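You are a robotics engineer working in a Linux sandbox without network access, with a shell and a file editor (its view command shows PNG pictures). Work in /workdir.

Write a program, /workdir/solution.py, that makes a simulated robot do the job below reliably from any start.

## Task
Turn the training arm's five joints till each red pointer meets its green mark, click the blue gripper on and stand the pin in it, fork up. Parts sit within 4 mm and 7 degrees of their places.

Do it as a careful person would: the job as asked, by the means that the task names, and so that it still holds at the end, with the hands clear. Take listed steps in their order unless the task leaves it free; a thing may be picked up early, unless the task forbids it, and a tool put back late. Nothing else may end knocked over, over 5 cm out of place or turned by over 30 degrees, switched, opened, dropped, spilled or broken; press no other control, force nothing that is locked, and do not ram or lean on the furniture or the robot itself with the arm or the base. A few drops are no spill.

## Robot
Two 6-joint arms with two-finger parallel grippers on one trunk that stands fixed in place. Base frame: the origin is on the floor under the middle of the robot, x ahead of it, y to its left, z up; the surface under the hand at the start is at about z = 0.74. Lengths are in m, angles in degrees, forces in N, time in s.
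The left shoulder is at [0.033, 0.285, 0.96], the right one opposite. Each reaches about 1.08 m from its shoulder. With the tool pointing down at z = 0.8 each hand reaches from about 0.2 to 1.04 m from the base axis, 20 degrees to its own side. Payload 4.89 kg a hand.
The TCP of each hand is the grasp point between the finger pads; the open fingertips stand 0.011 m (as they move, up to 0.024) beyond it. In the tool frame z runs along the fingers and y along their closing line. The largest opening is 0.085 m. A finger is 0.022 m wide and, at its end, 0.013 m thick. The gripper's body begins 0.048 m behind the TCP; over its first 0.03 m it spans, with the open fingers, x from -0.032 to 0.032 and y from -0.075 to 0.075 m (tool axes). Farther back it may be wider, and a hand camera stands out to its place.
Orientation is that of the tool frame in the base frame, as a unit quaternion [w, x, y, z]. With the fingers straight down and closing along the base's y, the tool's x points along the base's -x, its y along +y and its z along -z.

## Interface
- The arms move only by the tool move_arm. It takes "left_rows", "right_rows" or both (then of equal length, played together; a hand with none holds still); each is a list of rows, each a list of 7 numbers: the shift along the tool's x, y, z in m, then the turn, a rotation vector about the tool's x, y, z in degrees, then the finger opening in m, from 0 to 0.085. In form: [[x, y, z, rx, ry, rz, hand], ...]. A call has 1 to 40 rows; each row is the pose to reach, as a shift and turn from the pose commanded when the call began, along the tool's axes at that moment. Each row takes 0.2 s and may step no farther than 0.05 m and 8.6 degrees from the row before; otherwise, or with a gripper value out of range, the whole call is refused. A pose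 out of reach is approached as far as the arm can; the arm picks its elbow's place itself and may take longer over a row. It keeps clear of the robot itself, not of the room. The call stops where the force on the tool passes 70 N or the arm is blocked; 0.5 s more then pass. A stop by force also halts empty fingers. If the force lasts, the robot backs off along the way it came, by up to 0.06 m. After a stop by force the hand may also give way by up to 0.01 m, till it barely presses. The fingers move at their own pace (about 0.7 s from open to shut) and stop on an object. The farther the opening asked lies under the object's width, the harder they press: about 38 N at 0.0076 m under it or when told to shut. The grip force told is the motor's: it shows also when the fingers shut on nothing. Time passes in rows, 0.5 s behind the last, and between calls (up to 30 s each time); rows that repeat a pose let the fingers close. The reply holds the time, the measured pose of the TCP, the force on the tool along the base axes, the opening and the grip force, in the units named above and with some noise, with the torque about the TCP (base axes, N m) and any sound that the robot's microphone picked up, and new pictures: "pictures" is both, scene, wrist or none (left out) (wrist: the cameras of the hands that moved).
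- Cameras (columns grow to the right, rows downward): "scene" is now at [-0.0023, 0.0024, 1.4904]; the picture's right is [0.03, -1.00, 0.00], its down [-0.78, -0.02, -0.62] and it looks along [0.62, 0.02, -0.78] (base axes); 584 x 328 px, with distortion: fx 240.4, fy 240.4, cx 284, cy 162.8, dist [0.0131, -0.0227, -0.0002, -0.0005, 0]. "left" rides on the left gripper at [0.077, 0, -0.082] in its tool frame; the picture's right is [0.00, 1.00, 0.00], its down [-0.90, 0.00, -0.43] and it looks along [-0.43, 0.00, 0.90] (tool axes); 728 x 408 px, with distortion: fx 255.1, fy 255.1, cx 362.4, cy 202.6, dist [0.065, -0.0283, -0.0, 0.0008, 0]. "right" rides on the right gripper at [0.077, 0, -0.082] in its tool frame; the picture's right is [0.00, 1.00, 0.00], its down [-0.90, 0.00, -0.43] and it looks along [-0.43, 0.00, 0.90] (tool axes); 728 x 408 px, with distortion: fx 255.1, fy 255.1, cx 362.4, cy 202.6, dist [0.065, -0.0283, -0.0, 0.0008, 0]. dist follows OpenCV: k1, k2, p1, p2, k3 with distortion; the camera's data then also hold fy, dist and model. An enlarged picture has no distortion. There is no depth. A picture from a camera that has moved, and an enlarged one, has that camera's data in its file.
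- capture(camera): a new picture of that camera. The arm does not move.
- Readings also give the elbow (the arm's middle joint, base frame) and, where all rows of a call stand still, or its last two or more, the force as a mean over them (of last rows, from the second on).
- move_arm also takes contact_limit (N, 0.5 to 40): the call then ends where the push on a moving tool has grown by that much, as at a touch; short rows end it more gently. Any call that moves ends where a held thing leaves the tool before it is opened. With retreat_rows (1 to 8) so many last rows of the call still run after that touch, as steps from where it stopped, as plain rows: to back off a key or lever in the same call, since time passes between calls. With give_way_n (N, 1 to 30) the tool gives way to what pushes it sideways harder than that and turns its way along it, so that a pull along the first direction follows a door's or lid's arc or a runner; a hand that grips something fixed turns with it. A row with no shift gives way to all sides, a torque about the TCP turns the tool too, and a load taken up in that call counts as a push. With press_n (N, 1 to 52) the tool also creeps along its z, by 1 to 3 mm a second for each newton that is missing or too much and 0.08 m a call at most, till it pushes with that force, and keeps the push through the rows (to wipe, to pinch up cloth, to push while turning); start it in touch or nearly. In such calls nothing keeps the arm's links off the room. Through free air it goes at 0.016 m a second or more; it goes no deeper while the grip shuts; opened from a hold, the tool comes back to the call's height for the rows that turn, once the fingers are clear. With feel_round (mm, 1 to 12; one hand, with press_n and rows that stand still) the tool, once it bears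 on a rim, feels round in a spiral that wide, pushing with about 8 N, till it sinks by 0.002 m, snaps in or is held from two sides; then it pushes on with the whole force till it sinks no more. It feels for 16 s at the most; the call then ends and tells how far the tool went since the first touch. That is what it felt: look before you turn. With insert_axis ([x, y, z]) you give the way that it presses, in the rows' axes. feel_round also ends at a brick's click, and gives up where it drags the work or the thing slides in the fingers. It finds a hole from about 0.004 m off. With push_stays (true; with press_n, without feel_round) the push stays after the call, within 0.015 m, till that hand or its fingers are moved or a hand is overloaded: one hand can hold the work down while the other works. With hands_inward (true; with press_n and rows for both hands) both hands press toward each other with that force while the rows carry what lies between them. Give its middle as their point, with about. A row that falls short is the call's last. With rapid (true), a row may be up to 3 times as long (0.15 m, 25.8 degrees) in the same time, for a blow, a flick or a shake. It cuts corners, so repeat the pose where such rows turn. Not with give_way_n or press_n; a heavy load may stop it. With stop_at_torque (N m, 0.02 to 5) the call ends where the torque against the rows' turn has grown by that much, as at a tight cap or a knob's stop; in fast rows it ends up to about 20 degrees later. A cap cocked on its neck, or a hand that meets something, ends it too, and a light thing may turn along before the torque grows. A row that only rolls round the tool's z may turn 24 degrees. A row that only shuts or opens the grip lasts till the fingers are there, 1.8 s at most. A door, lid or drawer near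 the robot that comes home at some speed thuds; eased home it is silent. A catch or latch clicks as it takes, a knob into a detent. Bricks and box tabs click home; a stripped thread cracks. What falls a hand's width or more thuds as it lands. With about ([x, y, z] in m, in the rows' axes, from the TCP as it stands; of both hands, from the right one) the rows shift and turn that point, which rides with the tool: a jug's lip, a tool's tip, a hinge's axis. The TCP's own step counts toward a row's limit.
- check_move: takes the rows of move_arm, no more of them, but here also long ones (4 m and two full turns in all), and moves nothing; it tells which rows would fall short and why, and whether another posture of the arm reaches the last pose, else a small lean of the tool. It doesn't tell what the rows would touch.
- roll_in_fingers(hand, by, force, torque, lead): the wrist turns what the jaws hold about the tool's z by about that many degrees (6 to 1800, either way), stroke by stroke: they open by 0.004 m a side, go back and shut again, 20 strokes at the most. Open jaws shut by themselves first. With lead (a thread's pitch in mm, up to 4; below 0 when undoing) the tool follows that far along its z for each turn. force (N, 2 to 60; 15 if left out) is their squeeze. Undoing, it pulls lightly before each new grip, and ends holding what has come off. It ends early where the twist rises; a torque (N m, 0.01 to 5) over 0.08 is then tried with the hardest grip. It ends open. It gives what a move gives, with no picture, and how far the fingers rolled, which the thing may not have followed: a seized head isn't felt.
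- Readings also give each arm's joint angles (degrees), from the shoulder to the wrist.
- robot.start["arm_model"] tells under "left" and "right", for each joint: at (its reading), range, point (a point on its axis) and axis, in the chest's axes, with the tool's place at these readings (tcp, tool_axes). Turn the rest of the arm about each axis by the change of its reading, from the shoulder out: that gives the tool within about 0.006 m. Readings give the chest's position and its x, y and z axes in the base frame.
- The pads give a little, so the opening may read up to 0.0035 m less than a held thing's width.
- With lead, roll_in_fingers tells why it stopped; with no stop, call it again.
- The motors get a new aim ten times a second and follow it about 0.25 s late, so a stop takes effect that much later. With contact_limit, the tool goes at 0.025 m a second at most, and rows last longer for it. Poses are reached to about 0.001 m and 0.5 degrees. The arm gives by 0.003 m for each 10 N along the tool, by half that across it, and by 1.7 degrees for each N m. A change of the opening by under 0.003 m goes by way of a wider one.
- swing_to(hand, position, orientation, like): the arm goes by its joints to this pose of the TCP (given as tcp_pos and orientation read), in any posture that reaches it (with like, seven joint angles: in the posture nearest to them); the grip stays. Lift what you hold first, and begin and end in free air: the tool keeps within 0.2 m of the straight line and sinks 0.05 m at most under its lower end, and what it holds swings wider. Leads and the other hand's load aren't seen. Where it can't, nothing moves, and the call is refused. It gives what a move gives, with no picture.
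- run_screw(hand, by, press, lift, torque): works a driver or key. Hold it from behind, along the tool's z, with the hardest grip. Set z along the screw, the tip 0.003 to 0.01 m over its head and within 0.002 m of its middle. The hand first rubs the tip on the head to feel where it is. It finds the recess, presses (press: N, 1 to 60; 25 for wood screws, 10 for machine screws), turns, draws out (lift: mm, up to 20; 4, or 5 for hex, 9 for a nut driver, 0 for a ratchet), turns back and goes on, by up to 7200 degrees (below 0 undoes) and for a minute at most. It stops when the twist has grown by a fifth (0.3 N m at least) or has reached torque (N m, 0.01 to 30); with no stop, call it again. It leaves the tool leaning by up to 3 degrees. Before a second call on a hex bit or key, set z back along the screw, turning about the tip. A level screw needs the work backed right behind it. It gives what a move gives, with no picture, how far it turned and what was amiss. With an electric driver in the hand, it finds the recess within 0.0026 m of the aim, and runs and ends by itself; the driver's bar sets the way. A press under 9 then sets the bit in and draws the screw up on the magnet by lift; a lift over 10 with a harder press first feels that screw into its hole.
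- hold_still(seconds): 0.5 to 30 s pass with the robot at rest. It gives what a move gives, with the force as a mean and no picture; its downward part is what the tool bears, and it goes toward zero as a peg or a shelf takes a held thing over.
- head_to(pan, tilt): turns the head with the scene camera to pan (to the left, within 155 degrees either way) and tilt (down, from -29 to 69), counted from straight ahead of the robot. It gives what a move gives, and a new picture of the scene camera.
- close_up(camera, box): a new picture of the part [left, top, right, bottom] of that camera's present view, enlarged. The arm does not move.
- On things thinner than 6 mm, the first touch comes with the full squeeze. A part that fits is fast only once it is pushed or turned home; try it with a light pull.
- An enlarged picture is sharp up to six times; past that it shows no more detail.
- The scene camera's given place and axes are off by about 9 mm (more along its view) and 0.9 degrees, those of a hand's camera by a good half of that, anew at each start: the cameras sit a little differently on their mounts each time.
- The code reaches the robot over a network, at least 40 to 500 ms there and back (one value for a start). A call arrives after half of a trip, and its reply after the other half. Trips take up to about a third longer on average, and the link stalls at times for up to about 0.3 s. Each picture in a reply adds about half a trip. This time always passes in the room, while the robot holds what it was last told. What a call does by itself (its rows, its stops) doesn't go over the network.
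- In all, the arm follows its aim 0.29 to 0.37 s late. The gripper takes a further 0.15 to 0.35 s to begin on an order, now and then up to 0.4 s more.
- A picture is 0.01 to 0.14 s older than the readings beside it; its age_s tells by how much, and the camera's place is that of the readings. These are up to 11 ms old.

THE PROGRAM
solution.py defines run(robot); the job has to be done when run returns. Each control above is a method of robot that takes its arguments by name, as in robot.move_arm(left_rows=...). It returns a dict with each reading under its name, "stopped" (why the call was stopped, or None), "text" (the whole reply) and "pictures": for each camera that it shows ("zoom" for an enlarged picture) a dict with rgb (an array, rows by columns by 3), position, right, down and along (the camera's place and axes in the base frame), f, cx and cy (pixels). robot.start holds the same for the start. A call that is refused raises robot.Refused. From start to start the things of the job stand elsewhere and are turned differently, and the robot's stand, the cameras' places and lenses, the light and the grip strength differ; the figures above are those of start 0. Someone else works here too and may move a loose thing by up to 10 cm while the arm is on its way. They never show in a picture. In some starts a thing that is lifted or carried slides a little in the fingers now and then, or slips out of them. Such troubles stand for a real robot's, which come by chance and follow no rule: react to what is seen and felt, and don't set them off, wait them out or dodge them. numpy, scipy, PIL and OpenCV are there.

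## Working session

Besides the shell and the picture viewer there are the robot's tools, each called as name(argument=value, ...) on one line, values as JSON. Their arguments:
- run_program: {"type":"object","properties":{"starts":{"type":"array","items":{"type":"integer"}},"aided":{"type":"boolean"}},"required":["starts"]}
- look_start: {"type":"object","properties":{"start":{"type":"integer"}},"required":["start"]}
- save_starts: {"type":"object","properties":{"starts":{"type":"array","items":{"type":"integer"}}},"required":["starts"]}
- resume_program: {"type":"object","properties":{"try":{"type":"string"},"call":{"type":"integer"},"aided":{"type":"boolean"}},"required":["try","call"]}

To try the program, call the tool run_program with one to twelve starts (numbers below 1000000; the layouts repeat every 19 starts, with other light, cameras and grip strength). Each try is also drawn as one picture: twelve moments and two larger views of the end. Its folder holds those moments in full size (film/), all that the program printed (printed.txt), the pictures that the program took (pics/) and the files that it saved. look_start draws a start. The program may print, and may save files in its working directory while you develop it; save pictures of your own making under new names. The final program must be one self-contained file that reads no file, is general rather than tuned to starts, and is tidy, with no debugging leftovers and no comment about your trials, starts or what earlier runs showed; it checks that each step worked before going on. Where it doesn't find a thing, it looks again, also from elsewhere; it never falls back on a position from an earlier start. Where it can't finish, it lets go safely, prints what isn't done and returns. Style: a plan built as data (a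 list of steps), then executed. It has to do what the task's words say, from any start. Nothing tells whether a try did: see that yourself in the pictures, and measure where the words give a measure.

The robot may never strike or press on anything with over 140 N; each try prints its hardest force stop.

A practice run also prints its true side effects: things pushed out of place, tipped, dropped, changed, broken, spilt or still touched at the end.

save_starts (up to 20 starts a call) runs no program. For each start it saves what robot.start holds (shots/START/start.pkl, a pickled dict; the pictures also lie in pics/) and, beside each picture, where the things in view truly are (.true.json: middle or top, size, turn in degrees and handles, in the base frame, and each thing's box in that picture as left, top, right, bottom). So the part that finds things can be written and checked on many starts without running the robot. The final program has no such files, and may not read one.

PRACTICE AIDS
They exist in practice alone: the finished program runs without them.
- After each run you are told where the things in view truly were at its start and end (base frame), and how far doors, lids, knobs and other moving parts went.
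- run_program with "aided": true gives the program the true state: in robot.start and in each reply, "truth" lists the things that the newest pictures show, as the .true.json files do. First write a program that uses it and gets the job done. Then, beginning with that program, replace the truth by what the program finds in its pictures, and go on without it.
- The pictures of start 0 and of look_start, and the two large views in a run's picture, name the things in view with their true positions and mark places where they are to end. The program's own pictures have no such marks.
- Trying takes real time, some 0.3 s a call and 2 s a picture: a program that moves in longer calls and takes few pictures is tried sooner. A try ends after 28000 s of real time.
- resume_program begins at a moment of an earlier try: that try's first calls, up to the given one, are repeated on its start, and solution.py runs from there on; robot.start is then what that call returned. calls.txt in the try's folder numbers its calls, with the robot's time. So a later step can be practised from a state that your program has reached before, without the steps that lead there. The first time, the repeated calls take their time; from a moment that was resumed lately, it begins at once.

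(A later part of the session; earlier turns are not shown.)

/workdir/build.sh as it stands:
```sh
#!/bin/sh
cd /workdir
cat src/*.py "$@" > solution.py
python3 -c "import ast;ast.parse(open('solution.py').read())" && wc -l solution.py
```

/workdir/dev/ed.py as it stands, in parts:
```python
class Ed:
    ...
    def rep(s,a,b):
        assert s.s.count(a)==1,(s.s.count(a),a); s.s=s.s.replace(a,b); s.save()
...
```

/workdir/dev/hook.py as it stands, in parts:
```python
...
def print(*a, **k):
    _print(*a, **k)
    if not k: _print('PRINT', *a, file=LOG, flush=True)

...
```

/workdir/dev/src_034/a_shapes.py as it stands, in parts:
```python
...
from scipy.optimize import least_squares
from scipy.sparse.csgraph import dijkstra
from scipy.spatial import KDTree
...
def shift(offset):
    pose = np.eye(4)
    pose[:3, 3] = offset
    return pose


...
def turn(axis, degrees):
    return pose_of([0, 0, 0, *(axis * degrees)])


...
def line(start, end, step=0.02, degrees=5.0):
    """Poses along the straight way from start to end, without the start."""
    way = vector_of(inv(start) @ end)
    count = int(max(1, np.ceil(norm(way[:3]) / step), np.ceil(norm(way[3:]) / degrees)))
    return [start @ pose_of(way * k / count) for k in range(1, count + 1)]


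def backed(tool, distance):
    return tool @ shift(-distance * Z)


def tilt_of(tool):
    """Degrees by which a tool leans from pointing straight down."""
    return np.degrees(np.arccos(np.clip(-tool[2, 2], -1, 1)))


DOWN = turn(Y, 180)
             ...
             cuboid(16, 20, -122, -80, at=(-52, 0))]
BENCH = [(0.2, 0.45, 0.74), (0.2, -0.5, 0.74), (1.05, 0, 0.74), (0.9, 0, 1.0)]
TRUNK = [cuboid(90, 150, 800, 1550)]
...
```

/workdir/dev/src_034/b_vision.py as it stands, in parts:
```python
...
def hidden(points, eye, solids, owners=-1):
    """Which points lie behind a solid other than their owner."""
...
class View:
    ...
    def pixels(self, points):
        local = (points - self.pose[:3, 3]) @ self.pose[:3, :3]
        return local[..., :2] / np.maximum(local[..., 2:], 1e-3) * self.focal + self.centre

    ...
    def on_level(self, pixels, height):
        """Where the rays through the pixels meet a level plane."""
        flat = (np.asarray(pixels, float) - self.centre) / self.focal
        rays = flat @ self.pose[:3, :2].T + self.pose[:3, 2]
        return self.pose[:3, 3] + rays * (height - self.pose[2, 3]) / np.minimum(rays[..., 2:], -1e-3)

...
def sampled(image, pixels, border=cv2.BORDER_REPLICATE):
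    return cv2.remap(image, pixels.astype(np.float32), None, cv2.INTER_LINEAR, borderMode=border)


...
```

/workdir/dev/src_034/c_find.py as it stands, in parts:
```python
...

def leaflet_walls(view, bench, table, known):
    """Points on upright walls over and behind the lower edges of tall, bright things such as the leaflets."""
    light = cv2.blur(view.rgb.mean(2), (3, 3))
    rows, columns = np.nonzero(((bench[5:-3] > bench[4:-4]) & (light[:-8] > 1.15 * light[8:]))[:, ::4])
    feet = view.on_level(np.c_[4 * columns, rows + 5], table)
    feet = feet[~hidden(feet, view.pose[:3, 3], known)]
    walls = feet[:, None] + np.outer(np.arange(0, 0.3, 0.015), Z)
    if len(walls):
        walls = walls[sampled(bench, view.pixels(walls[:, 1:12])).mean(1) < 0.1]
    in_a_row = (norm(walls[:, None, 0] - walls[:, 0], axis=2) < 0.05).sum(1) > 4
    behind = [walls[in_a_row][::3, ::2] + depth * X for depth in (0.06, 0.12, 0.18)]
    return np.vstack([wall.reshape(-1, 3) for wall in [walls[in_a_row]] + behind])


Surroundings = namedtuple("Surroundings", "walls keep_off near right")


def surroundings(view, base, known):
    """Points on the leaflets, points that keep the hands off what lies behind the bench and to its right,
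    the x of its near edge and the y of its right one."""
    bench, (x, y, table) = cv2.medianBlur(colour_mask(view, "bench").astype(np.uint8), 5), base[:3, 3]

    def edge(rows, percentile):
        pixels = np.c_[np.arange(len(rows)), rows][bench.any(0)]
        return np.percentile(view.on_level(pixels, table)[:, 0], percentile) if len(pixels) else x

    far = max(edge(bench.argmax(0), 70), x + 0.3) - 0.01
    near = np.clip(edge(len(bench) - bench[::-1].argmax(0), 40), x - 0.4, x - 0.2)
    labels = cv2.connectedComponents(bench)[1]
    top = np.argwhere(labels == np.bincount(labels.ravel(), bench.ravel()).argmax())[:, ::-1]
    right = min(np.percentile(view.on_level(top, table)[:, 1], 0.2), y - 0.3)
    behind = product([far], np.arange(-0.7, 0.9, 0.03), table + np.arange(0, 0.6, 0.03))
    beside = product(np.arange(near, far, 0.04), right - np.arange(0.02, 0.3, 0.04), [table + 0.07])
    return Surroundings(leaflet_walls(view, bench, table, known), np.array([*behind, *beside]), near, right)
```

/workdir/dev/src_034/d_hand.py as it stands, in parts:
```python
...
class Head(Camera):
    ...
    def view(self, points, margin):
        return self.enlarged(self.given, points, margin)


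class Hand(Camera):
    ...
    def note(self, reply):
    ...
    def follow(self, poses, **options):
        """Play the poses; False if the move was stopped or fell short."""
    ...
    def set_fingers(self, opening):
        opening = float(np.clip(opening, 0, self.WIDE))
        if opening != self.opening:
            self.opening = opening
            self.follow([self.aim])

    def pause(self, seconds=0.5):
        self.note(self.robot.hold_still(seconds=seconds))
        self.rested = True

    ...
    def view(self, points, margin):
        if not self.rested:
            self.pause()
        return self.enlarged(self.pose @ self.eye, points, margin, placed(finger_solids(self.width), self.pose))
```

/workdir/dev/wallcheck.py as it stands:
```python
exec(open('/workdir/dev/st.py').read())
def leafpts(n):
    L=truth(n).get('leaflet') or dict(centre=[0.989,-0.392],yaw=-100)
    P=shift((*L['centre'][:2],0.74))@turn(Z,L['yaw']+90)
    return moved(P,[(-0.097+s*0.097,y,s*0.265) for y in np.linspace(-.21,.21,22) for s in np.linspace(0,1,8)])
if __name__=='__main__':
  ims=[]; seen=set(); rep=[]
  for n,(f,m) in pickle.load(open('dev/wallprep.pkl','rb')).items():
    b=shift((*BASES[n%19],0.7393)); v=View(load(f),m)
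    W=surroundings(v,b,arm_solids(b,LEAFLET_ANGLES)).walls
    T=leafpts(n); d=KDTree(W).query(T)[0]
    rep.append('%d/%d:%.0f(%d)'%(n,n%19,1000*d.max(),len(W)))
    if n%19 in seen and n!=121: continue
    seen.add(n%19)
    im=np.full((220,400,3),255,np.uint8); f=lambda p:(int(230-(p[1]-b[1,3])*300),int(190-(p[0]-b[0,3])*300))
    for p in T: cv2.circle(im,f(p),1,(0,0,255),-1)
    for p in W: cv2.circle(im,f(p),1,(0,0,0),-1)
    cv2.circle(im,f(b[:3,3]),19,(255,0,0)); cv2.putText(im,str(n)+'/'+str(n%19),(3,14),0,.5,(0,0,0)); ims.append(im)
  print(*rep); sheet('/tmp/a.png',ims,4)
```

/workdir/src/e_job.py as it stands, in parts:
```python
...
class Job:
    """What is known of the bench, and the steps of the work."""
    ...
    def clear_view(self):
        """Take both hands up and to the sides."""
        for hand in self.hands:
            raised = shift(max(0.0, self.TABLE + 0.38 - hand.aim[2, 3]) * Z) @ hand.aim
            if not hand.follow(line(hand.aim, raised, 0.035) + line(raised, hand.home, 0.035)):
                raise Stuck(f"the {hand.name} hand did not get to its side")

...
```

View /tmp/a.png

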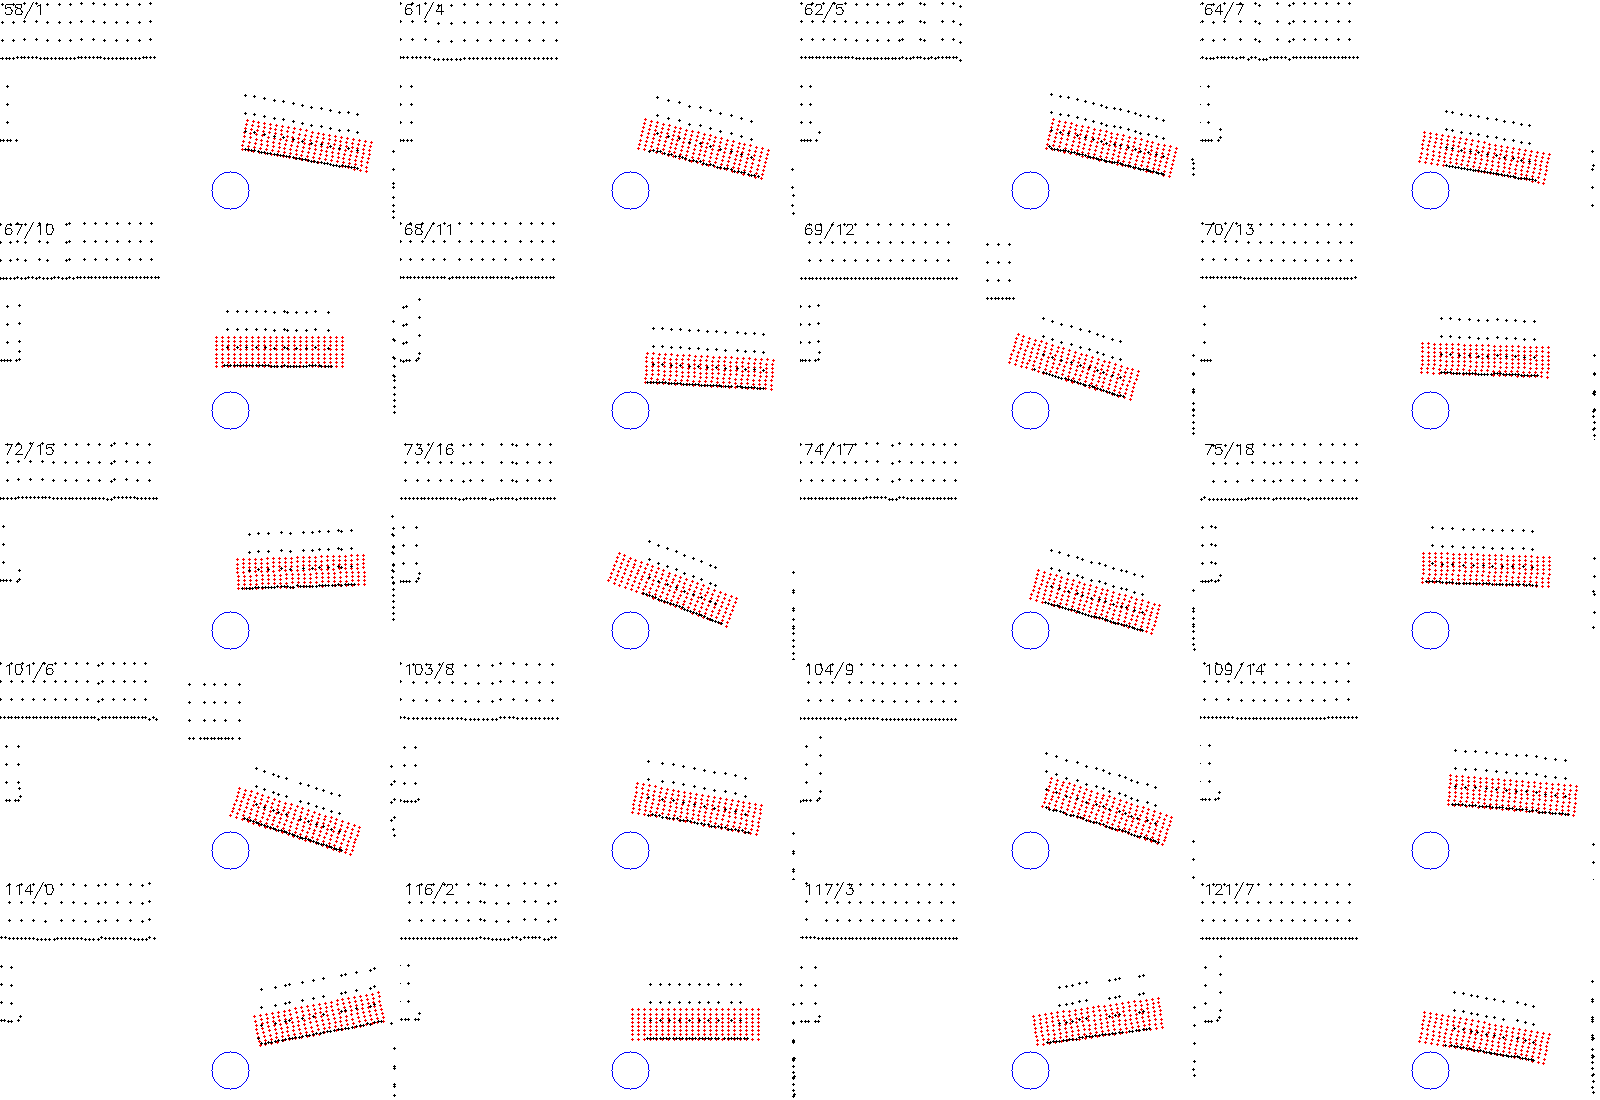

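```bash
cd /workdir; cat dev/ed.py; cp -r src dev/src_035; python3 - <<'E'
exec(open('/workdir/dev/ed.py').read())
s=open('src/c_find.py').read()
a=s.index('def leaflet_walls'); b=s.index('Surroundings = namedtuple')
s=s[:a]+'''def leaflet_walls(view, bench, table, known):
    """Points on upright walls over and behind the lower edges of tall, bright things such as the leaflets.

    An edge is taken to run on, behind the known solids too, until the bench shows above it.
    """
    def is_bare(feet, back):
        board = feet[:, None] + np.outer(np.arange(0.015, 0.17, 0.015), Z + LEAFLET_LEAN * back)
        return sampled(bench, view.pixels(board)).mean(1) > 0.1

    light = cv2.blur(view.rgb.mean(2), (3, 3))
    rows, columns = np.nonzero(((bench[5:-3] > bench[4:-4]) & (light[:-8] > 1.15 * light[8:]))[:, ::4])
    feet = view.on_level(np.c_[4 * columns, rows + 5], table)
    feet = feet[~hidden(feet, view.pose[:3, 3], known)]
    feet = feet[~is_bare(feet, X)] if len(feet) else feet
    groups, walls = connected_components(norm(feet[:, None] - feet, axis=2) < 0.03)[1], [np.zeros((0, 3))]
    for group in np.flatnonzero(np.bincount(groups) > 4):
        middle = feet[groups == group].mean(0)
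        along = np.linalg.svd(feet[groups == group] - middle)[2][0]
        back = np.cross(along, Z) * np.sign(along[1])
        for way in (along, -along) if back[0] > 0.7 else ():
            edge = middle + np.outer(np.arange(0, 0.45, 0.012), way)
            edge = edge[:np.r_[is_bare(edge, back), True].argmax() + 1]
            wall = edge[:, None] + np.outer(np.arange(0, 0.3, 0.015), Z)
            walls += [*wall] + [column + depth * back for depth in (0.06, 0.12, 0.18) for column in wall[::-3, ::2]]
    return np.vstack(walls)


'''+s[b:]
open('src/c_find.py','w').write(s)
e=Ed('src/a_shapes.py')
e.rep('import dijkstra','import connected_components, dijkstra')
e.rep("BENCH = [(0.2, 0.45","LEAFLET_LEAN = 0.36   # how far a leaflet leans back for each metre of its height\nBENCH = [(0.2, 0.45")
E
export OMP_NUM_THREADS=1; python3 dev/wallcheck.py
```

```text
class Ed:
    def __init__(s,p): s.p='/workdir/'+p; s.s=open(s.p).read()
    def rep(s,a,b):
        assert s.s.count(a)==1,(s.s.count(a),a); s.s=s.s.replace(a,b); s.save()
    def between(s,a,b,new):
        assert s.s.count(a)==1,(s.s.count(a),a); i=s.s.index(a); j=s.s.index(b,i+1); s.s=s.s[:i]+new+s.s[j:]; s.save()
    def save(s): open(s.p,'w').write(s.s)
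58/1:32(6000) 61/4:32(7500) 62/5:32(4780) 64/7:31(4670) 67/10:31(4760) 68/11:31(4500) 69/12:32(5280) 70/13:31(4740) 72/15:31(3790) 73/16:32(4110) 74/17:30(3430) 75/18:31(4940) 100/5:31(4760) 101/6:33(5720) 102/7:31(4530) 103/8:31(5380) 104/9:33(7020) 105/10:31(4760) 106/11:32(4540) 107/12:34(3820) 108/13:32(4760) 109/14:32(6440) 110/15:32(3820) 111/16:33(4720) 112/17:32(4070) 113/18:33(3790) 114/0:33(7560) 115/1:31(4850) 116/2:31(3770) 117/3:31(4760) 118/4:31(4000) 119/5:32(4760) 120/6:32(6460) 121/7:31(3970) 122/8:31(8980) 123/9:34(6680)
```

View /tmp/a.png

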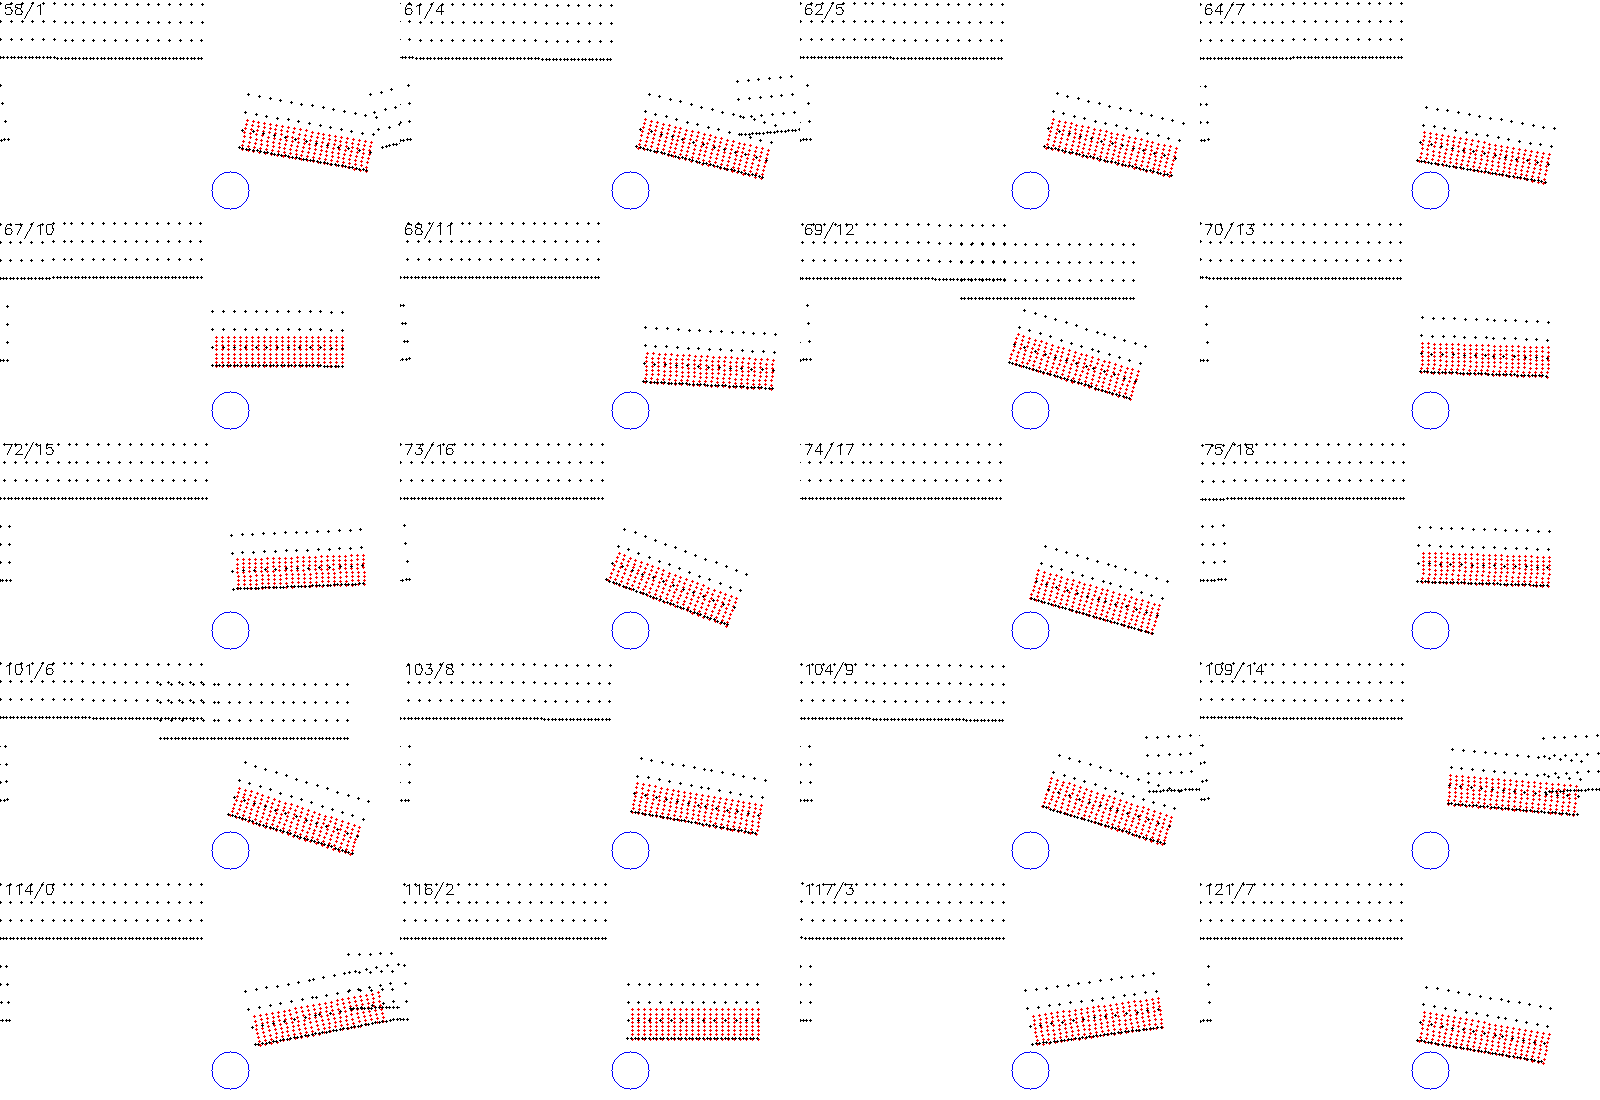

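```bash
cd /workdir; python3 - <<'E'
exec(open('/workdir/dev/ed.py').read())
e=Ed('src/c_find.py')
e.rep("""    return Surroundings(leaflet_walls(view, bench, table, known), np.array([*behind, *beside]), near, right)""",
"""    walls = leaflet_walls(view, bench, table, known)
    walls = walls[(walls[:, 0] < far) & (walls[:, 1] > right - 0.05)]
    return Surroundings(walls, np.array([*behind, *beside]), near, right)""")
E
OMP_NUM_THREADS=1 python3 dev/wallcheck.py
cat > dev/scatter.py <<'E'

# ======================= experiment: let go on purpose, measure how far the part goes
import json
def run(robot):
    job = Job(robot); job.clear_view(); h = job.hands[1]
    T = {k['name']: k for k in robot.start['truth']}
    T.update({k['name']: k for k in robot.head_to(pan=0, tilt=50)['truth']})
    tx, ty = T['training arm turret']['centre'][:2]; block = np.array(T['black pin block']['centre'][:2])
    spot = np.array([tx + 0.1, ty + 0.42]); rng = np.random.default_rng(); out = open('scatter.txt', 'w')
    def go(p, step=0.04): return h.follow(line(h.aim, p, step, 7))
    def up(z=1.0): go(shift(max(0, z - h.aim[2, 3]) * Z) @ h.aim)
    def at(x, y, z): return shift((x, y, z))
    def look(name):
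        up(); go(at(spot[0] - 0.08, spot[1], 1.1) @ turn(Y, 20) @ DOWN)
        r = robot.capture(camera='left'); k = [k for k in r['truth'] if k['name'] == name]
        if not k:
            r2 = robot.capture(camera='scene'); k = [k for k in r2['truth'] if k['name'] == name]
        return (k[0] if k else None), r['pictures']['left']
    name = 'sample clevis pin'; k = T[name]; c = np.array(k['centre'])
    h.set_fingers(0.04); g = at(c[0], c[1], 0.795) @ turn(Z, (k['yaw']) % 180 - 90) @ DOWN
    go(shift(0.15 * Z) @ g); go(g, 0.015); h.set_fingers(0); go(shift(0.1 * Z) @ g, 0.015)
    tool, below = DOWN, 0.017
    order = [(z, v) for _ in range(6) for z, v in rng.permutation(list(product((0.065, 0.15, 0.28), (0.175, 0.04))))]
    for z, v in order:
        if h.width > 0.008:
            up(0.95); way = rng.choice([1, -1]) * np.array([0, 1.0, 0]); P = at(*spot, 0.74 + z + below) @ tool
            start = shift(-4 * 0.2 * v * way) @ P
            go(shift((1.0 - start[2, 3]) * Z * (start[2, 3] < 1)) @ start); go(start, 0.02)
        if h.width > 0.008:
            poses = [shift(i * 0.2 * v * way) @ start for i in range(1, 9)]; rows = h.rows(poses)
            for r in rows[4:]: r[6] = 0.04
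            h.note(robot.move_arm(left_rows=rows)); h.aim = poses[-1]; h.opening = 0.04; h.pause(1.5); tag = 'drop'
        else: tag = 'empty'; way = X
        h.set_fingers(0.085); k, pic = look(name)
        print(json.dumps(dict(tag=tag, z=z, v=v, way=way[1], lean=round(tilt_of(tool)), d=k and (np.array(k['centre'][:2]) - spot).round(3).tolist(), k=k and [k['centre'][2], k['tilt'], k['yaw']])), file=out, flush=True)
        if k is None: break
        c = np.array(k['centre'])
        if c[2] < 0.7 or norm(c[:2] - block) < 0.1 or not ty + 0.2 < c[1] < ty + 0.66 or c[0] > tx + 0.33: break
        if k['tilt'] < 20 or k['tilt'] > 160:
            g = at(c[0], c[1], 0.791) @ DOWN; tool, below = DOWN, 0.017
        else:
            go(at(c[0] + 0.02, c[1], 0.92) @ turn(Y, 25) @ DOWN); h.pause(); view = h.view(c, 0.045)
            px = np.stack(np.meshgrid(np.arange(728), np.arange(408)), -1); W = view.on_level(px, 0.749)[..., :2]
            rgb = view.rgb.astype(float); gr = 2 * rgb[..., 1] / (rgb[..., 0] + rgb[..., 2] + 1); near = norm(W - c[:2], axis=2) < 0.038
            m = near & (gr < 0.5 * (1 + np.median(gr[near])))
            ax = np.linalg.svd(W[m] - W[m].mean(0), full_matrices=False)[2][0]; yaw = (np.degrees(np.arctan2(ax[1], ax[0])) + 90) % 180 - 90
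            g = at(c[0], c[1], 0.749) @ turn(Z, yaw) @ turn(Y, -40) @ DOWN; g = backed(g, 0.021)
            tool, below = turn(Y, 50) @ DOWN, 0.015
        h.set_fingers(0.04); go(shift(0.12 * Z) @ g); h.follow(line(h.aim, shift(0.02 * Z) @ g, 0.02)); h.follow(line(h.aim, g, 0.005), contact_limit=10); h.set_fingers(0)
        go(shift(0.1 * Z) @ h.aim, 0.015)
    up()
E
./build.sh dev/scatter.py
```

```text
58/1:32(2190) 61/4:32(3410) 62/5:32(2480) 64/7:31(2370) 67/10:31(2460) 68/11:31(2200) 69/12:32(2470) 70/13:31(2440) 72/15:31(1490) 73/16:32(1810) 74/17:30(1130) 75/18:31(2640) 100/5:31(2460) 101/6:33(2850) 102/7:31(2230) 103/8:31(3080) 104/9:33(2940) 105/10:31(2460) 106/11:32(2240) 107/12:34(1520) 108/13:32(2460) 109/14:32(2380) 110/15:32(1520) 111/16:33(2420) 112/17:32(1770) 113/18:33(1490) 114/0:33(3120) 115/1:31(2550) 116/2:31(1470) 117/3:31(2460) 118/4:31(1700) 119/5:32(2460) 120/6:32(3560) 121/7:31(1670) 122/8:31(5090) 123/9:34(2620)
1913 solution.py
```

run_program(starts=[1012,1014], aided=true)

```text
start 1012: the program ran to its end; ended at 42 s after 18 calls; force stops 0; side effects: none; picture: runs/036_start1012/film.png
truly, at the start (base frame, m): sample clevis pin middle [0.303, 0.033, 0.778], turned -40.0 degrees; blue gripper middle [0.413, -0.237, 0.759], turned -4.0 degrees; training arm forearm middle [0.477, 0.028, 0.908], turned to -60.0 degrees (shut -60.0, open 0.0); training arm wrist middle [0.49, 0.096, 0.875], turned to 120.0 degrees (shut 120.0, open 0.0); training arm flange middle [0.517, 0.122, 0.854], turned to 90.0 degrees (shut 90.0, open 0.0); training arm upper link middle [0.447, -0.059, 0.888], turned to 60.0 degrees (shut 60.0, open 0.0); leaflet middle [0.642, -0.393, 0.873], turned -103.0 degrees;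 training arm turret middle [0.454, -0.109, 0.807], turned to -45.0 degrees (shut -45.0, open 0.0); black pin block middle [0.303, 0.033, 0.749], turned -64.0 degrees
truly, at the end (base frame, m): sample clevis pin middle [0.389, -0.035, 0.749], turned -56.0 degrees; blue gripper middle [0.413, -0.237, 0.759], turned -4.0 degrees; training arm wrist middle [0.49, 0.096, 0.875], turned to 120.0 degrees (shut 120.0, open 0.0); training arm flange middle [0.517, 0.122, 0.854], turned to 90.0 degrees (shut 90.0, open 0.0); training arm forearm middle [0.477, 0.028, 0.908], turned to -60.0 degrees (shut -60.0, open 0.0); training arm upper link middle [0.447, -0.059, 0.888], turned to 60.0 degrees (shut 60.0, open 0.0)
truly, parts that move: training arm forearm turns from -60 (shut) to 0 (open) degrees: -60 at the start, -60 to -60 on the way, -60 at the end; training arm wrist turns from 120 (shut) to 0 (open) degrees: 120 at the start, 120 to 120 on the way, 120 at the end; training arm flange turns from 90 (shut) to 0 (open) degrees: 90 at the start, 90 to 90 on the way, 90 at the end; training arm upper link turns from 60 (shut) to 0 (open) degrees: 60 at the start, 60 to 60 on the way, 60 at the end; training arm turret turns from -45 (shut) to 0 (open) degrees: -45 at the start, -45 to -45 on the way, -45 at the end

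start 1014: the program crashed; ended at 41 s after 20 calls; force stops 0; side effects: none; picture: runs/036_start1014/film.png
truly, at the start (base frame, m): sample clevis pin middle [0.35, 0.236, 0.778], turned -93.0 degrees; blue gripper middle [0.339, -0.167, 0.759], turned 23.0 degrees; training arm flange middle [0.567, 0.171, 0.854], turned to 90.0 degrees (shut 90.0, open 0.0); training arm wrist middle [0.54, 0.146, 0.875], turned to 120.0 degrees (shut 120.0, open 0.0); leaflet middle [0.66, -0.25, 0.873], turned -100.0 degrees; training arm forearm middle [0.527, 0.078, 0.908], turned to -60.0 degrees (shut -60.0, open 0.0); training arm upper link middle [0.497, -0.009, 0.888], turned to 60.0 degrees (shut 60.0, open 0.0); training arm turret middle [0.504, -0.059, 0.807], turned to -45.0 degrees (shut -45.0, open 0.0); black pin block middle [0.35, 0.236, 0.749], turned -117.0 degrees
truly, at the end (base frame, m): sample clevis pin middle [0.584, 0.426, 0.749], turned -2.0 degrees; blue gripper middle [0.339, -0.167, 0.759], turned 23.0 degrees; training arm flange middle [0.567, 0.171, 0.854], turned to 90.0 degrees (shut 90.0, open 0.0); training arm wrist middle [0.54, 0.146, 0.875], turned to 120.0 degrees (shut 120.0, open 0.0); training arm forearm middle [0.527, 0.078, 0.908], turned to -60.0 degrees (shut -60.0, open 0.0); black pin block middle [0.35, 0.236, 0.749], turned -117.0 degrees; gold cover disc middle [0.375, 0.65, 0.744], turned -90.0 degrees
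truly, parts that move: training arm flange turns from 90 (shut) to 0 (open) degrees: 90 at the start, 90 to 90 on the way, 90 at the end; training arm wrist turns from 120 (shut) to 0 (open) degrees: 120 at the start, 120 to 120 on the way, 120 at the end; training arm forearm turns from -60 (shut) to 0 (open) degrees: -60 at the start, -60 to -60 on the way, -60 at the end; training arm upper link turns from 60 (shut) to 0 (open) degrees: 60 at the start, 60 to 60 on the way, 60 at the end; training arm turret turns from -45 (shut) to 0 (open) degrees: -45 at the start, -45 to -45 on the way, -45 at the end
Traceback (most recent call last):
  File "solution.py", line 1907, in run
    m = near & (gr < 0.5 * (1 + np.median(gr[near])))
                                          ~~^^^^^^
IndexError: boolean index did not match indexed array along axis 0; size of axis is 409 but size of corresponding boolean axis is 408
```

```bash
cd /workdir; cat runs/036_*/scatter.txt | cut -c1-150
```

```text
{"tag": "drop", "z": 0.28, "v": 0.04, "way": -1.0, "lean": 0, "d": [-0.165, -0.346], "k": [0.749, 91, -56.0]}
{"tag": "drop", "z": 0.15, "v": 0.175, "way": 1.0, "lean": 0, "d": [-0.02, 0.065], "k": [0.749, 91, -2.0]}
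```

```bash
cd /workdir; python3 - <<'E'
exec(open('/workdir/dev/ed.py').read())
e=Ed('dev/scatter.py')
e.rep("np.arange(728), np.arange(408)","np.arange(view.rgb.shape[1]), np.arange(view.rgb.shape[0])")
e.rep("not ty + 0.2 < c[1] < ty + 0.66 or c[0] > tx + 0.33","not (ty + 0.2 if c[0] > tx - 0.1 else ty) < c[1] < ty + 0.68 or c[0] > tx + 0.38")
e.rep("norm(c[:2] - block) < 0.1","norm(c[:2] - block) < 0.08")
e.rep("range(6) for z, v","range(4) for z, v")
E
./build.sh dev/scatter.py
```

```text
1913 solution.py
```

run_program(starts=[1012,1013,1014,1010,1031,1032], aided=true)

```text
start 1012: the program ran to its end; ended at 691 s after 352 calls; force stops 0; side effects: none; picture: runs/037_start1012/film.png
truly, at the start (base frame, m): sample clevis pin middle [0.303, 0.033, 0.778], turned -40.0 degrees; blue gripper middle [0.413, -0.237, 0.759], turned -4.0 degrees; training arm forearm middle [0.477, 0.028, 0.908], turned to -60.0 degrees (shut -60.0, open 0.0); training arm wrist middle [0.49, 0.096, 0.875], turned to 120.0 degrees (shut 120.0, open 0.0); training arm flange middle [0.517, 0.122, 0.854], turned to 90.0 degrees (shut 90.0, open 0.0); training arm upper link middle [0.447, -0.059, 0.888], turned to 60.0 degrees (shut 60.0, open 0.0); leaflet middle [0.642, -0.393, 0.873], turned -103.0 degrees; training arm turret middle [0.454, -0.109, 0.807], turned to -45.0 degrees (shut -45.0, open 0.0); black pin block middle [0.303, 0.033, 0.749], turned -64.0 degrees
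truly, at the end (base frame, m): sample clevis pin middle [0.454, 0.419, 0.749], turned -72.0 degrees; blue gripper middle [0.413, -0.237, 0.759], turned -4.0 degrees; training arm flange middle [0.517, 0.122, 0.854], turned to 90.0 degrees (shut 90.0, open 0.0); gold cover disc middle [0.325, 0.6, 0.744], turned -90.0 degrees; training arm wrist middle [0.49, 0.096, 0.875], turned to 120.0 degrees (shut 120.0, open 0.0); training arm forearm middle [0.477, 0.028, 0.908], turned to -60.0 degrees (shut -60.0, open 0.0)
truly, parts that move: training arm forearm turns from -60 (shut) to 0 (open) degrees: -60 at the start, -60 to -60 on the way, -60 at the end; training arm wrist turns from 120 (shut) to 0 (open) degrees: 120 at the start, 120 to 120 on the way, 120 at the end; training arm flange turns from 90 (shut) to 0 (open) degrees: 90 at the start, 90 to 90 on the way, 90 at the end; training arm upper link turns from 60 (shut) to 0 (open) degrees: 60 at the start, 60 to 60 on the way, 60 at the end; training arm turret turns from -45 (shut) to 0 (open) degrees: -45 at the start, -45 to -45 on the way, -45 at the end

start 1013: the program ran to its end; ended at 596 s after 366 calls; force stops 0; side effects: none; picture: runs/037_start1013/film.png
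truly, at the start (base frame, m): sample clevis pin middle [0.424, 0.096, 0.778], turned -61.0 degrees; blue gripper middle [0.3, -0.067, 0.759], turned 54.0 degrees; training arm flange middle [0.517, 0.122, 0.854], turned to 90.0 degrees (shut 90.0, open 0.0); training arm wrist middle [0.49, 0.096, 0.875], turned to 120.0 degrees (shut 120.0, open 0.0); leaflet middle [0.596, -0.343, 0.873], turned -108.0 degrees; training arm forearm middle [0.477, 0.028, 0.908], turned to -60.0 degrees (shut -60.0, open 0.0); black pin block middle [0.424, 0.096, 0.749], turned -85.0 degrees; training arm upper link middle [0.447, -0.059, 0.888], turned to 60.0 degrees (shut 60.0, open 0.0); training arm turret middle [0.454, -0.109, 0.807], turned to -45.0 degrees (shut -45.0, open 0.0)
truly, at the end (base frame, m): sample clevis pin middle [0.479, 0.319, 0.749], turned 86.0 degrees; blue gripper middle [0.3, -0.067, 0.759], turned 54.0 degrees; training arm wrist middle [0.487, 0.087, 0.851], turned to 120.2 degrees (shut 120.0, open 0.0); training arm flange middle [0.51, 0.108, 0.823], turned to 90.0 degrees (shut 90.0, open 0.0); training arm forearm middle [0.478, 0.025, 0.896], turned to -50.1 degrees (shut -60.0, open 0.0); black pin block middle [0.424, 0.096, 0.749], turned -85.0 degrees; training arm upper link middle [0.45, -0.057, 0.887], turned to 62.0 degrees (shut 60.0, open 0.0); gold cover disc middle [0.325, 0.6, 0.744], turned -90.0 degrees
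truly, parts that move: training arm flange turns from 90 (shut) to 0 (open) degrees: 90 at the start, 90 to 90 on the way, 90 at the end; training arm wrist turns from 120 (shut) to 0 (open) degrees: 120 at the start, 120 to 120.2 on the way, 120.2 at the end; training arm forearm turns from -60 (shut) to 0 (open) degrees: -60 at the start, -60 to -50.1 on the way, -50.1 at the end; training arm upper link turns from 60 (shut) to 0 (open) degrees: 60 at the start, 60 to 62 on the way, 62 at the end; training arm turret turns from -45 (shut) to 0 (open) degrees: -45 at the start, -46.3 to -45 on the way, -46.3 at the end

start 1014: the program ran to its end; ended at 821 s after 423 calls; force stops 0; side effects: arm pin is still touched; picture: runs/037_start1014/film.png
truly, at the start (base frame, m): sample clevis pin middle [0.35, 0.236, 0.778], turned -93.0 degrees; blue gripper middle [0.339, -0.167, 0.759], turned 23.0 degrees; training arm flange middle [0.567, 0.171, 0.854], turned to 90.0 degrees (shut 90.0, open 0.0); training arm wrist middle [0.54, 0.146, 0.875], turned to 120.0 degrees (shut 120.0, open 0.0); leaflet middle [0.66, -0.25, 0.873], turned -100.0 degrees; training arm forearm middle [0.527, 0.078, 0.908], turned to -60.0 degrees (shut -60.0, open 0.0); training arm upper link middle [0.497, -0.009, 0.888], turned to 60.0 degrees (shut 60.0, open 0.0); training arm turret middle [0.504, -0.059, 0.807], turned to -45.0 degrees (shut -45.0, open 0.0); black pin block middle [0.35, 0.236, 0.749], turned -117.0 degrees
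truly, at the end (base frame, m): sample clevis pin middle [0.634, 0.285, 0.983], turned 52.0 degrees; blue gripper middle [0.339, -0.167, 0.759], turned 23.0 degrees; training arm wrist middle [0.527, 0.132, 0.844], turned to 120.4 degrees (shut 120.0, open 0.0); training arm flange middle [0.548, 0.152, 0.813], turned to 89.8 degrees (shut 90.0, open 0.0); training arm forearm middle [0.522, 0.072, 0.892], turned to -45.1 degrees (shut -60.0, open 0.0); training arm upper link middle [0.499, -0.008, 0.887], turned to 61.7 degrees (shut 60.0, open 0.0); black pin block middle [0.35, 0.236, 0.749], turned -117.0 degrees; training arm turret middle [0.504, -0.059, 0.807], turned to -45.2 degrees (shut -45.0, open 0.0)
truly, parts that move: training arm flange turns from 90 (shut) to 0 (open) degrees: 90 at the start, 89.7 to 90 on the way, 89.8 at the end; training arm wrist turns from 120 (shut) to 0 (open) degrees: 120 at the start, 120 to 120.4 on the way, 120.4 at the end; training arm forearm turns from -60 (shut) to 0 (open) degrees: -60 at the start, -60 to -45.1 on the way, -45.1 at the end; training arm upper link turns from 60 (shut) to 0 (open) degrees: 60 at the start, 58.7 to 62 on the way, 61.7 at the end; training arm turret turns from -45 (shut) to 0 (open) degrees: -45 at the start, -45.3 to -44.5 on the way, -45.2 at the end

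start 1010: the program ran to its end; ended at 101 s after 54 calls; force stops 0; side effects: none; picture: runs/037_start1010/film.png
truly, at the start (base frame, m): sample clevis pin middle [0.499, 0.07, 0.778], turned -75.0 degrees; blue gripper middle [0.495, -0.258, 0.759], turned 154.0 degrees; training arm forearm middle [0.577, 0.028, 0.908], turned to -60.0 degrees (shut -60.0, open 0.0); training arm wrist middle [0.59, 0.096, 0.875], turned to 120.0 degrees (shut 120.0, open 0.0); training arm flange middle [0.617, 0.121, 0.854], turned to 90.0 degrees (shut 90.0, open 0.0); leaflet middle [0.764, -0.33, 0.873], turned -82.0 degrees; training arm upper link middle [0.547, -0.059, 0.888], turned to 60.0 degrees (shut 60.0, open 0.0); training arm turret middle [0.554, -0.109, 0.807], turned to -45.0 degrees (shut -45.0, open 0.0); black pin block middle [0.499, 0.07, 0.749], turned -99.0 degrees
truly, at the end (base frame, m): sample clevis pin middle [0.493, 0.141, 0.749], turned 56.0 degrees; blue gripper middle [0.495, -0.258, 0.759], turned 154.0 degrees; training arm wrist middle [0.59, 0.096, 0.875], turned to 120.0 degrees (shut 120.0, open 0.0); training arm flange middle [0.617, 0.121, 0.854], turned to 90.0 degrees (shut 90.0, open 0.0); training arm forearm middle [0.577, 0.028, 0.908], turned to -60.0 degrees (shut -60.0, open 0.0); training arm upper link middle [0.547, -0.059, 0.888], turned to 60.0 degrees (shut 60.0, open 0.0); black pin block middle [0.499, 0.069, 0.749], turned -99.0 degrees
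truly, parts that move: training arm forearm turns from -60 (shut) to 0 (open) degrees: -60 at the start, -60 to -60 on the way, -60 at the end; training arm wrist turns from 120 (shut) to 0 (open) degrees: 120 at the start, 120 to 120 on the way, 120 at the end; training arm flange turns from 90 (shut) to 0 (open) degrees: 90 at the start, 90 to 90 on the way, 90 at the end; training arm upper link turns from 60 (shut) to 0 (open) degrees: 60 at the start, 60 to 60 on the way, 60 at the end; training arm turret turns from -45 (shut) to 0 (open) degrees: -45 at the start, -45 to -45 on the way, -45 at the end

start 1031: the program ran to its end; ended at 583 s after 368 calls; force stops 0; side effects: none; picture: runs/037_start1031/film.png
truly, at the start (base frame, m): sample clevis pin middle [0.303, 0.033, 0.778], turned -40.0 degrees; blue gripper middle [0.413, -0.237, 0.759], turned -4.0 degrees; training arm forearm middle [0.477, 0.028, 0.908], turned to -60.0 degrees (shut -60.0, open 0.0); training arm flange middle [0.517, 0.122, 0.854], turned to 90.0 degrees (shut 90.0, open 0.0); training arm wrist middle [0.49, 0.096, 0.875], turned to 120.0 degrees (shut 120.0, open 0.0); leaflet middle [0.642, -0.393, 0.873], turned -103.0 degrees; training arm upper link middle [0.447, -0.059, 0.888], turned to 60.0 degrees (shut 60.0, open 0.0); training arm turret middle [0.454, -0.109, 0.807], turned to -45.0 degrees (shut -45.0, open 0.0); black pin block middle [0.303, 0.033, 0.749], turned -64.0 degrees
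truly, at the end (base frame, m): sample clevis pin middle [0.418, 0.251, 0.749], turned -127.0 degrees; blue gripper middle [0.413, -0.237, 0.759], turned -4.0 degrees; training arm wrist middle [0.477, 0.086, 0.848], turned to 125.4 degrees (shut 120.0, open 0.0); training arm flange middle [0.497, 0.105, 0.816], turned to 90.2 degrees (shut 90.0, open 0.0); training arm forearm middle [0.472, 0.025, 0.894], turned to -48.5 degrees (shut -60.0, open 0.0); training arm upper link middle [0.448, -0.058, 0.887], turned to 62.0 degrees (shut 60.0, open 0.0); black pin block middle [0.303, 0.033, 0.749], turned -64.0 degrees; training arm turret middle [0.454, -0.109, 0.807], turned to -44.3 degrees (shut -45.0, open 0.0); gold cover disc middle [0.325, 0.6, 0.744], turned -90.0 degrees
truly, parts that move: training arm forearm turns from -60 (shut) to 0 (open) degrees: -60 at the start, -60 to -48.5 on the way, -48.5 at the end; training arm flange turns from 90 (shut) to 0 (open) degrees: 90 at the start, 90 to 90.3 on the way, 90.2 at the end; training arm wrist turns from 120 (shut) to 0 (open) degrees: 120 at the start, 120 to 125.4 on the way, 125.4 at the end; training arm upper link turns from 60 (shut) to 0 (open) degrees: 60 at the start, 60 to 62 on the way, 62 at the end; training arm turret turns from -45 (shut) to 0 (open) degrees: -45 at the start, -45 to -44.3 on the way, -44.3 at the end

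start 1032: the program ran to its end; ended at 61 s after 34 calls; force stops 0; side effects: none; picture: runs/037_start1032/film.png
truly, at the start (base frame, m): sample clevis pin middle [0.424, 0.096, 0.778], turned -61.0 degrees; blue gripper middle [0.3, -0.067, 0.759], turned 54.0 degrees; training arm flange middle [0.517, 0.122, 0.854], turned to 90.0 degrees (shut 90.0, open 0.0); training arm wrist middle [0.49, 0.096, 0.875], turned to 120.0 degrees (shut 120.0, open 0.0); training arm forearm middle [0.477, 0.028, 0.908], turned to -60.0 degrees (shut -60.0, open 0.0); leaflet middle [0.596, -0.343, 0.873], turned -108.0 degrees; training arm upper link middle [0.447, -0.059, 0.888], turned to 60.0 degrees (shut 60.0, open 0.0); black pin block middle [0.424, 0.096, 0.749], turned -85.0 degrees; training arm turret middle [0.454, -0.109, 0.807], turned to -45.0 degrees (shut -45.0, open 0.0)
truly, at the end (base frame, m): sample clevis pin middle [0.39, -0.008, 0.749], turned 89.0 degrees; blue gripper middle [0.3, -0.067, 0.759], turned 54.0 degrees; training arm wrist middle [0.468, 0.074, 0.834], turned to 133.1 degrees (shut 120.0, open 0.0); training arm forearm middle [0.468, 0.019, 0.888], turned to -38.8 degrees (shut -60.0, open 0.0); training arm flange middle [0.481, 0.085, 0.796], turned to 90.0 degrees (shut 90.0, open 0.0); black pin block middle [0.424, 0.096, 0.749], turned -85.0 degrees; training arm upper link middle [0.449, -0.058, 0.887], turned to 61.7 degrees (shut 60.0, open 0.0)
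truly, parts that move: training arm flange turns from 90 (shut) to 0 (open) degrees: 90 at the start, 90 to 90 on the way, 90 at the end; training arm wrist turns from 120 (shut) to 0 (open) degrees: 120 at the start, 120 to 133.1 on the way, 133.1 at the end; training arm forearm turns from -60 (shut) to 0 (open) degrees: -60 at the start, -60 to -38.8 on the way, -38.8 at the end; training arm upper link turns from 60 (shut) to 0 (open) degrees: 60 at the start, 60 to 62 on the way, 61.7 at the end; training arm turret turns from -45 (shut) to 0 (open) degrees: -45 at the start, -45.8 to -45 on the way, -45.1 at the end
```

```bash
cd /workdir; cat > dev/scatrep.py <<'E'
import json,glob,sys,numpy as np
R=[json.loads(l) for a in sys.argv[1:] for f in sorted(glob.glob(f'runs/{a}_*/scatter.txt')) for l in open(f)]
print(len(R),'empty',sum(r['tag']=='empty' for r in R))
for key in sorted({(r['z'],r['v'],r.get('mode','')) for r in R}):
    S=[r for r in R if (r['z'],r['v'],r.get('mode',''))==key and r['tag']=='drop']
    print(key,' '.join('lost' if r['d'] is None else '(%.0f,%.0f)%s'%(100*r['d'][0],100*r['d'][1]*r['way'],'F' if r['k'][0]<0.7 else 'u' if not 20<r['k'][1]<160 else '') for r in S))
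E
python3 dev/scatrep.py 036 037
```

```text
103 empty 46
(0.065, 0.04, '') (-4,4) (2,1) (-1,4) (-11,-0) (-2,0)u (-2,1)u (-7,1) (8,1)
(0.065, 0.175, '') (-22,6) (2,5) (-10,11) (-2,6) (3,9) (-3,5) (-0,5) (-0,6) (-6,1) (-0,7)
(0.15, 0.04, '') (0,1)u (0,1)u (-3,-4) (7,0) (-2,-4) (0,11) (0,1)u (-10,2) (3,3) (1,-1)
(0.15, 0.175, '') (-2,6) (-2,3)u (-2,8) (-1,9) (6,9) (0,4)u (2,11) (3,8) (-10,2) (-2,3)u
(0.28, 0.04, '') (-16,35) (-4,-2) (-8,-1) (12,14) (2,-2) (-2,1)u (-2,0)u (3,6) (-14,6)
(0.28, 0.175, '') (-16,17) (1,2) (-5,7) (1,10) (-11,-17) (8,-3) (-11,25) (-3,1) (3,0) (-0,7)
```

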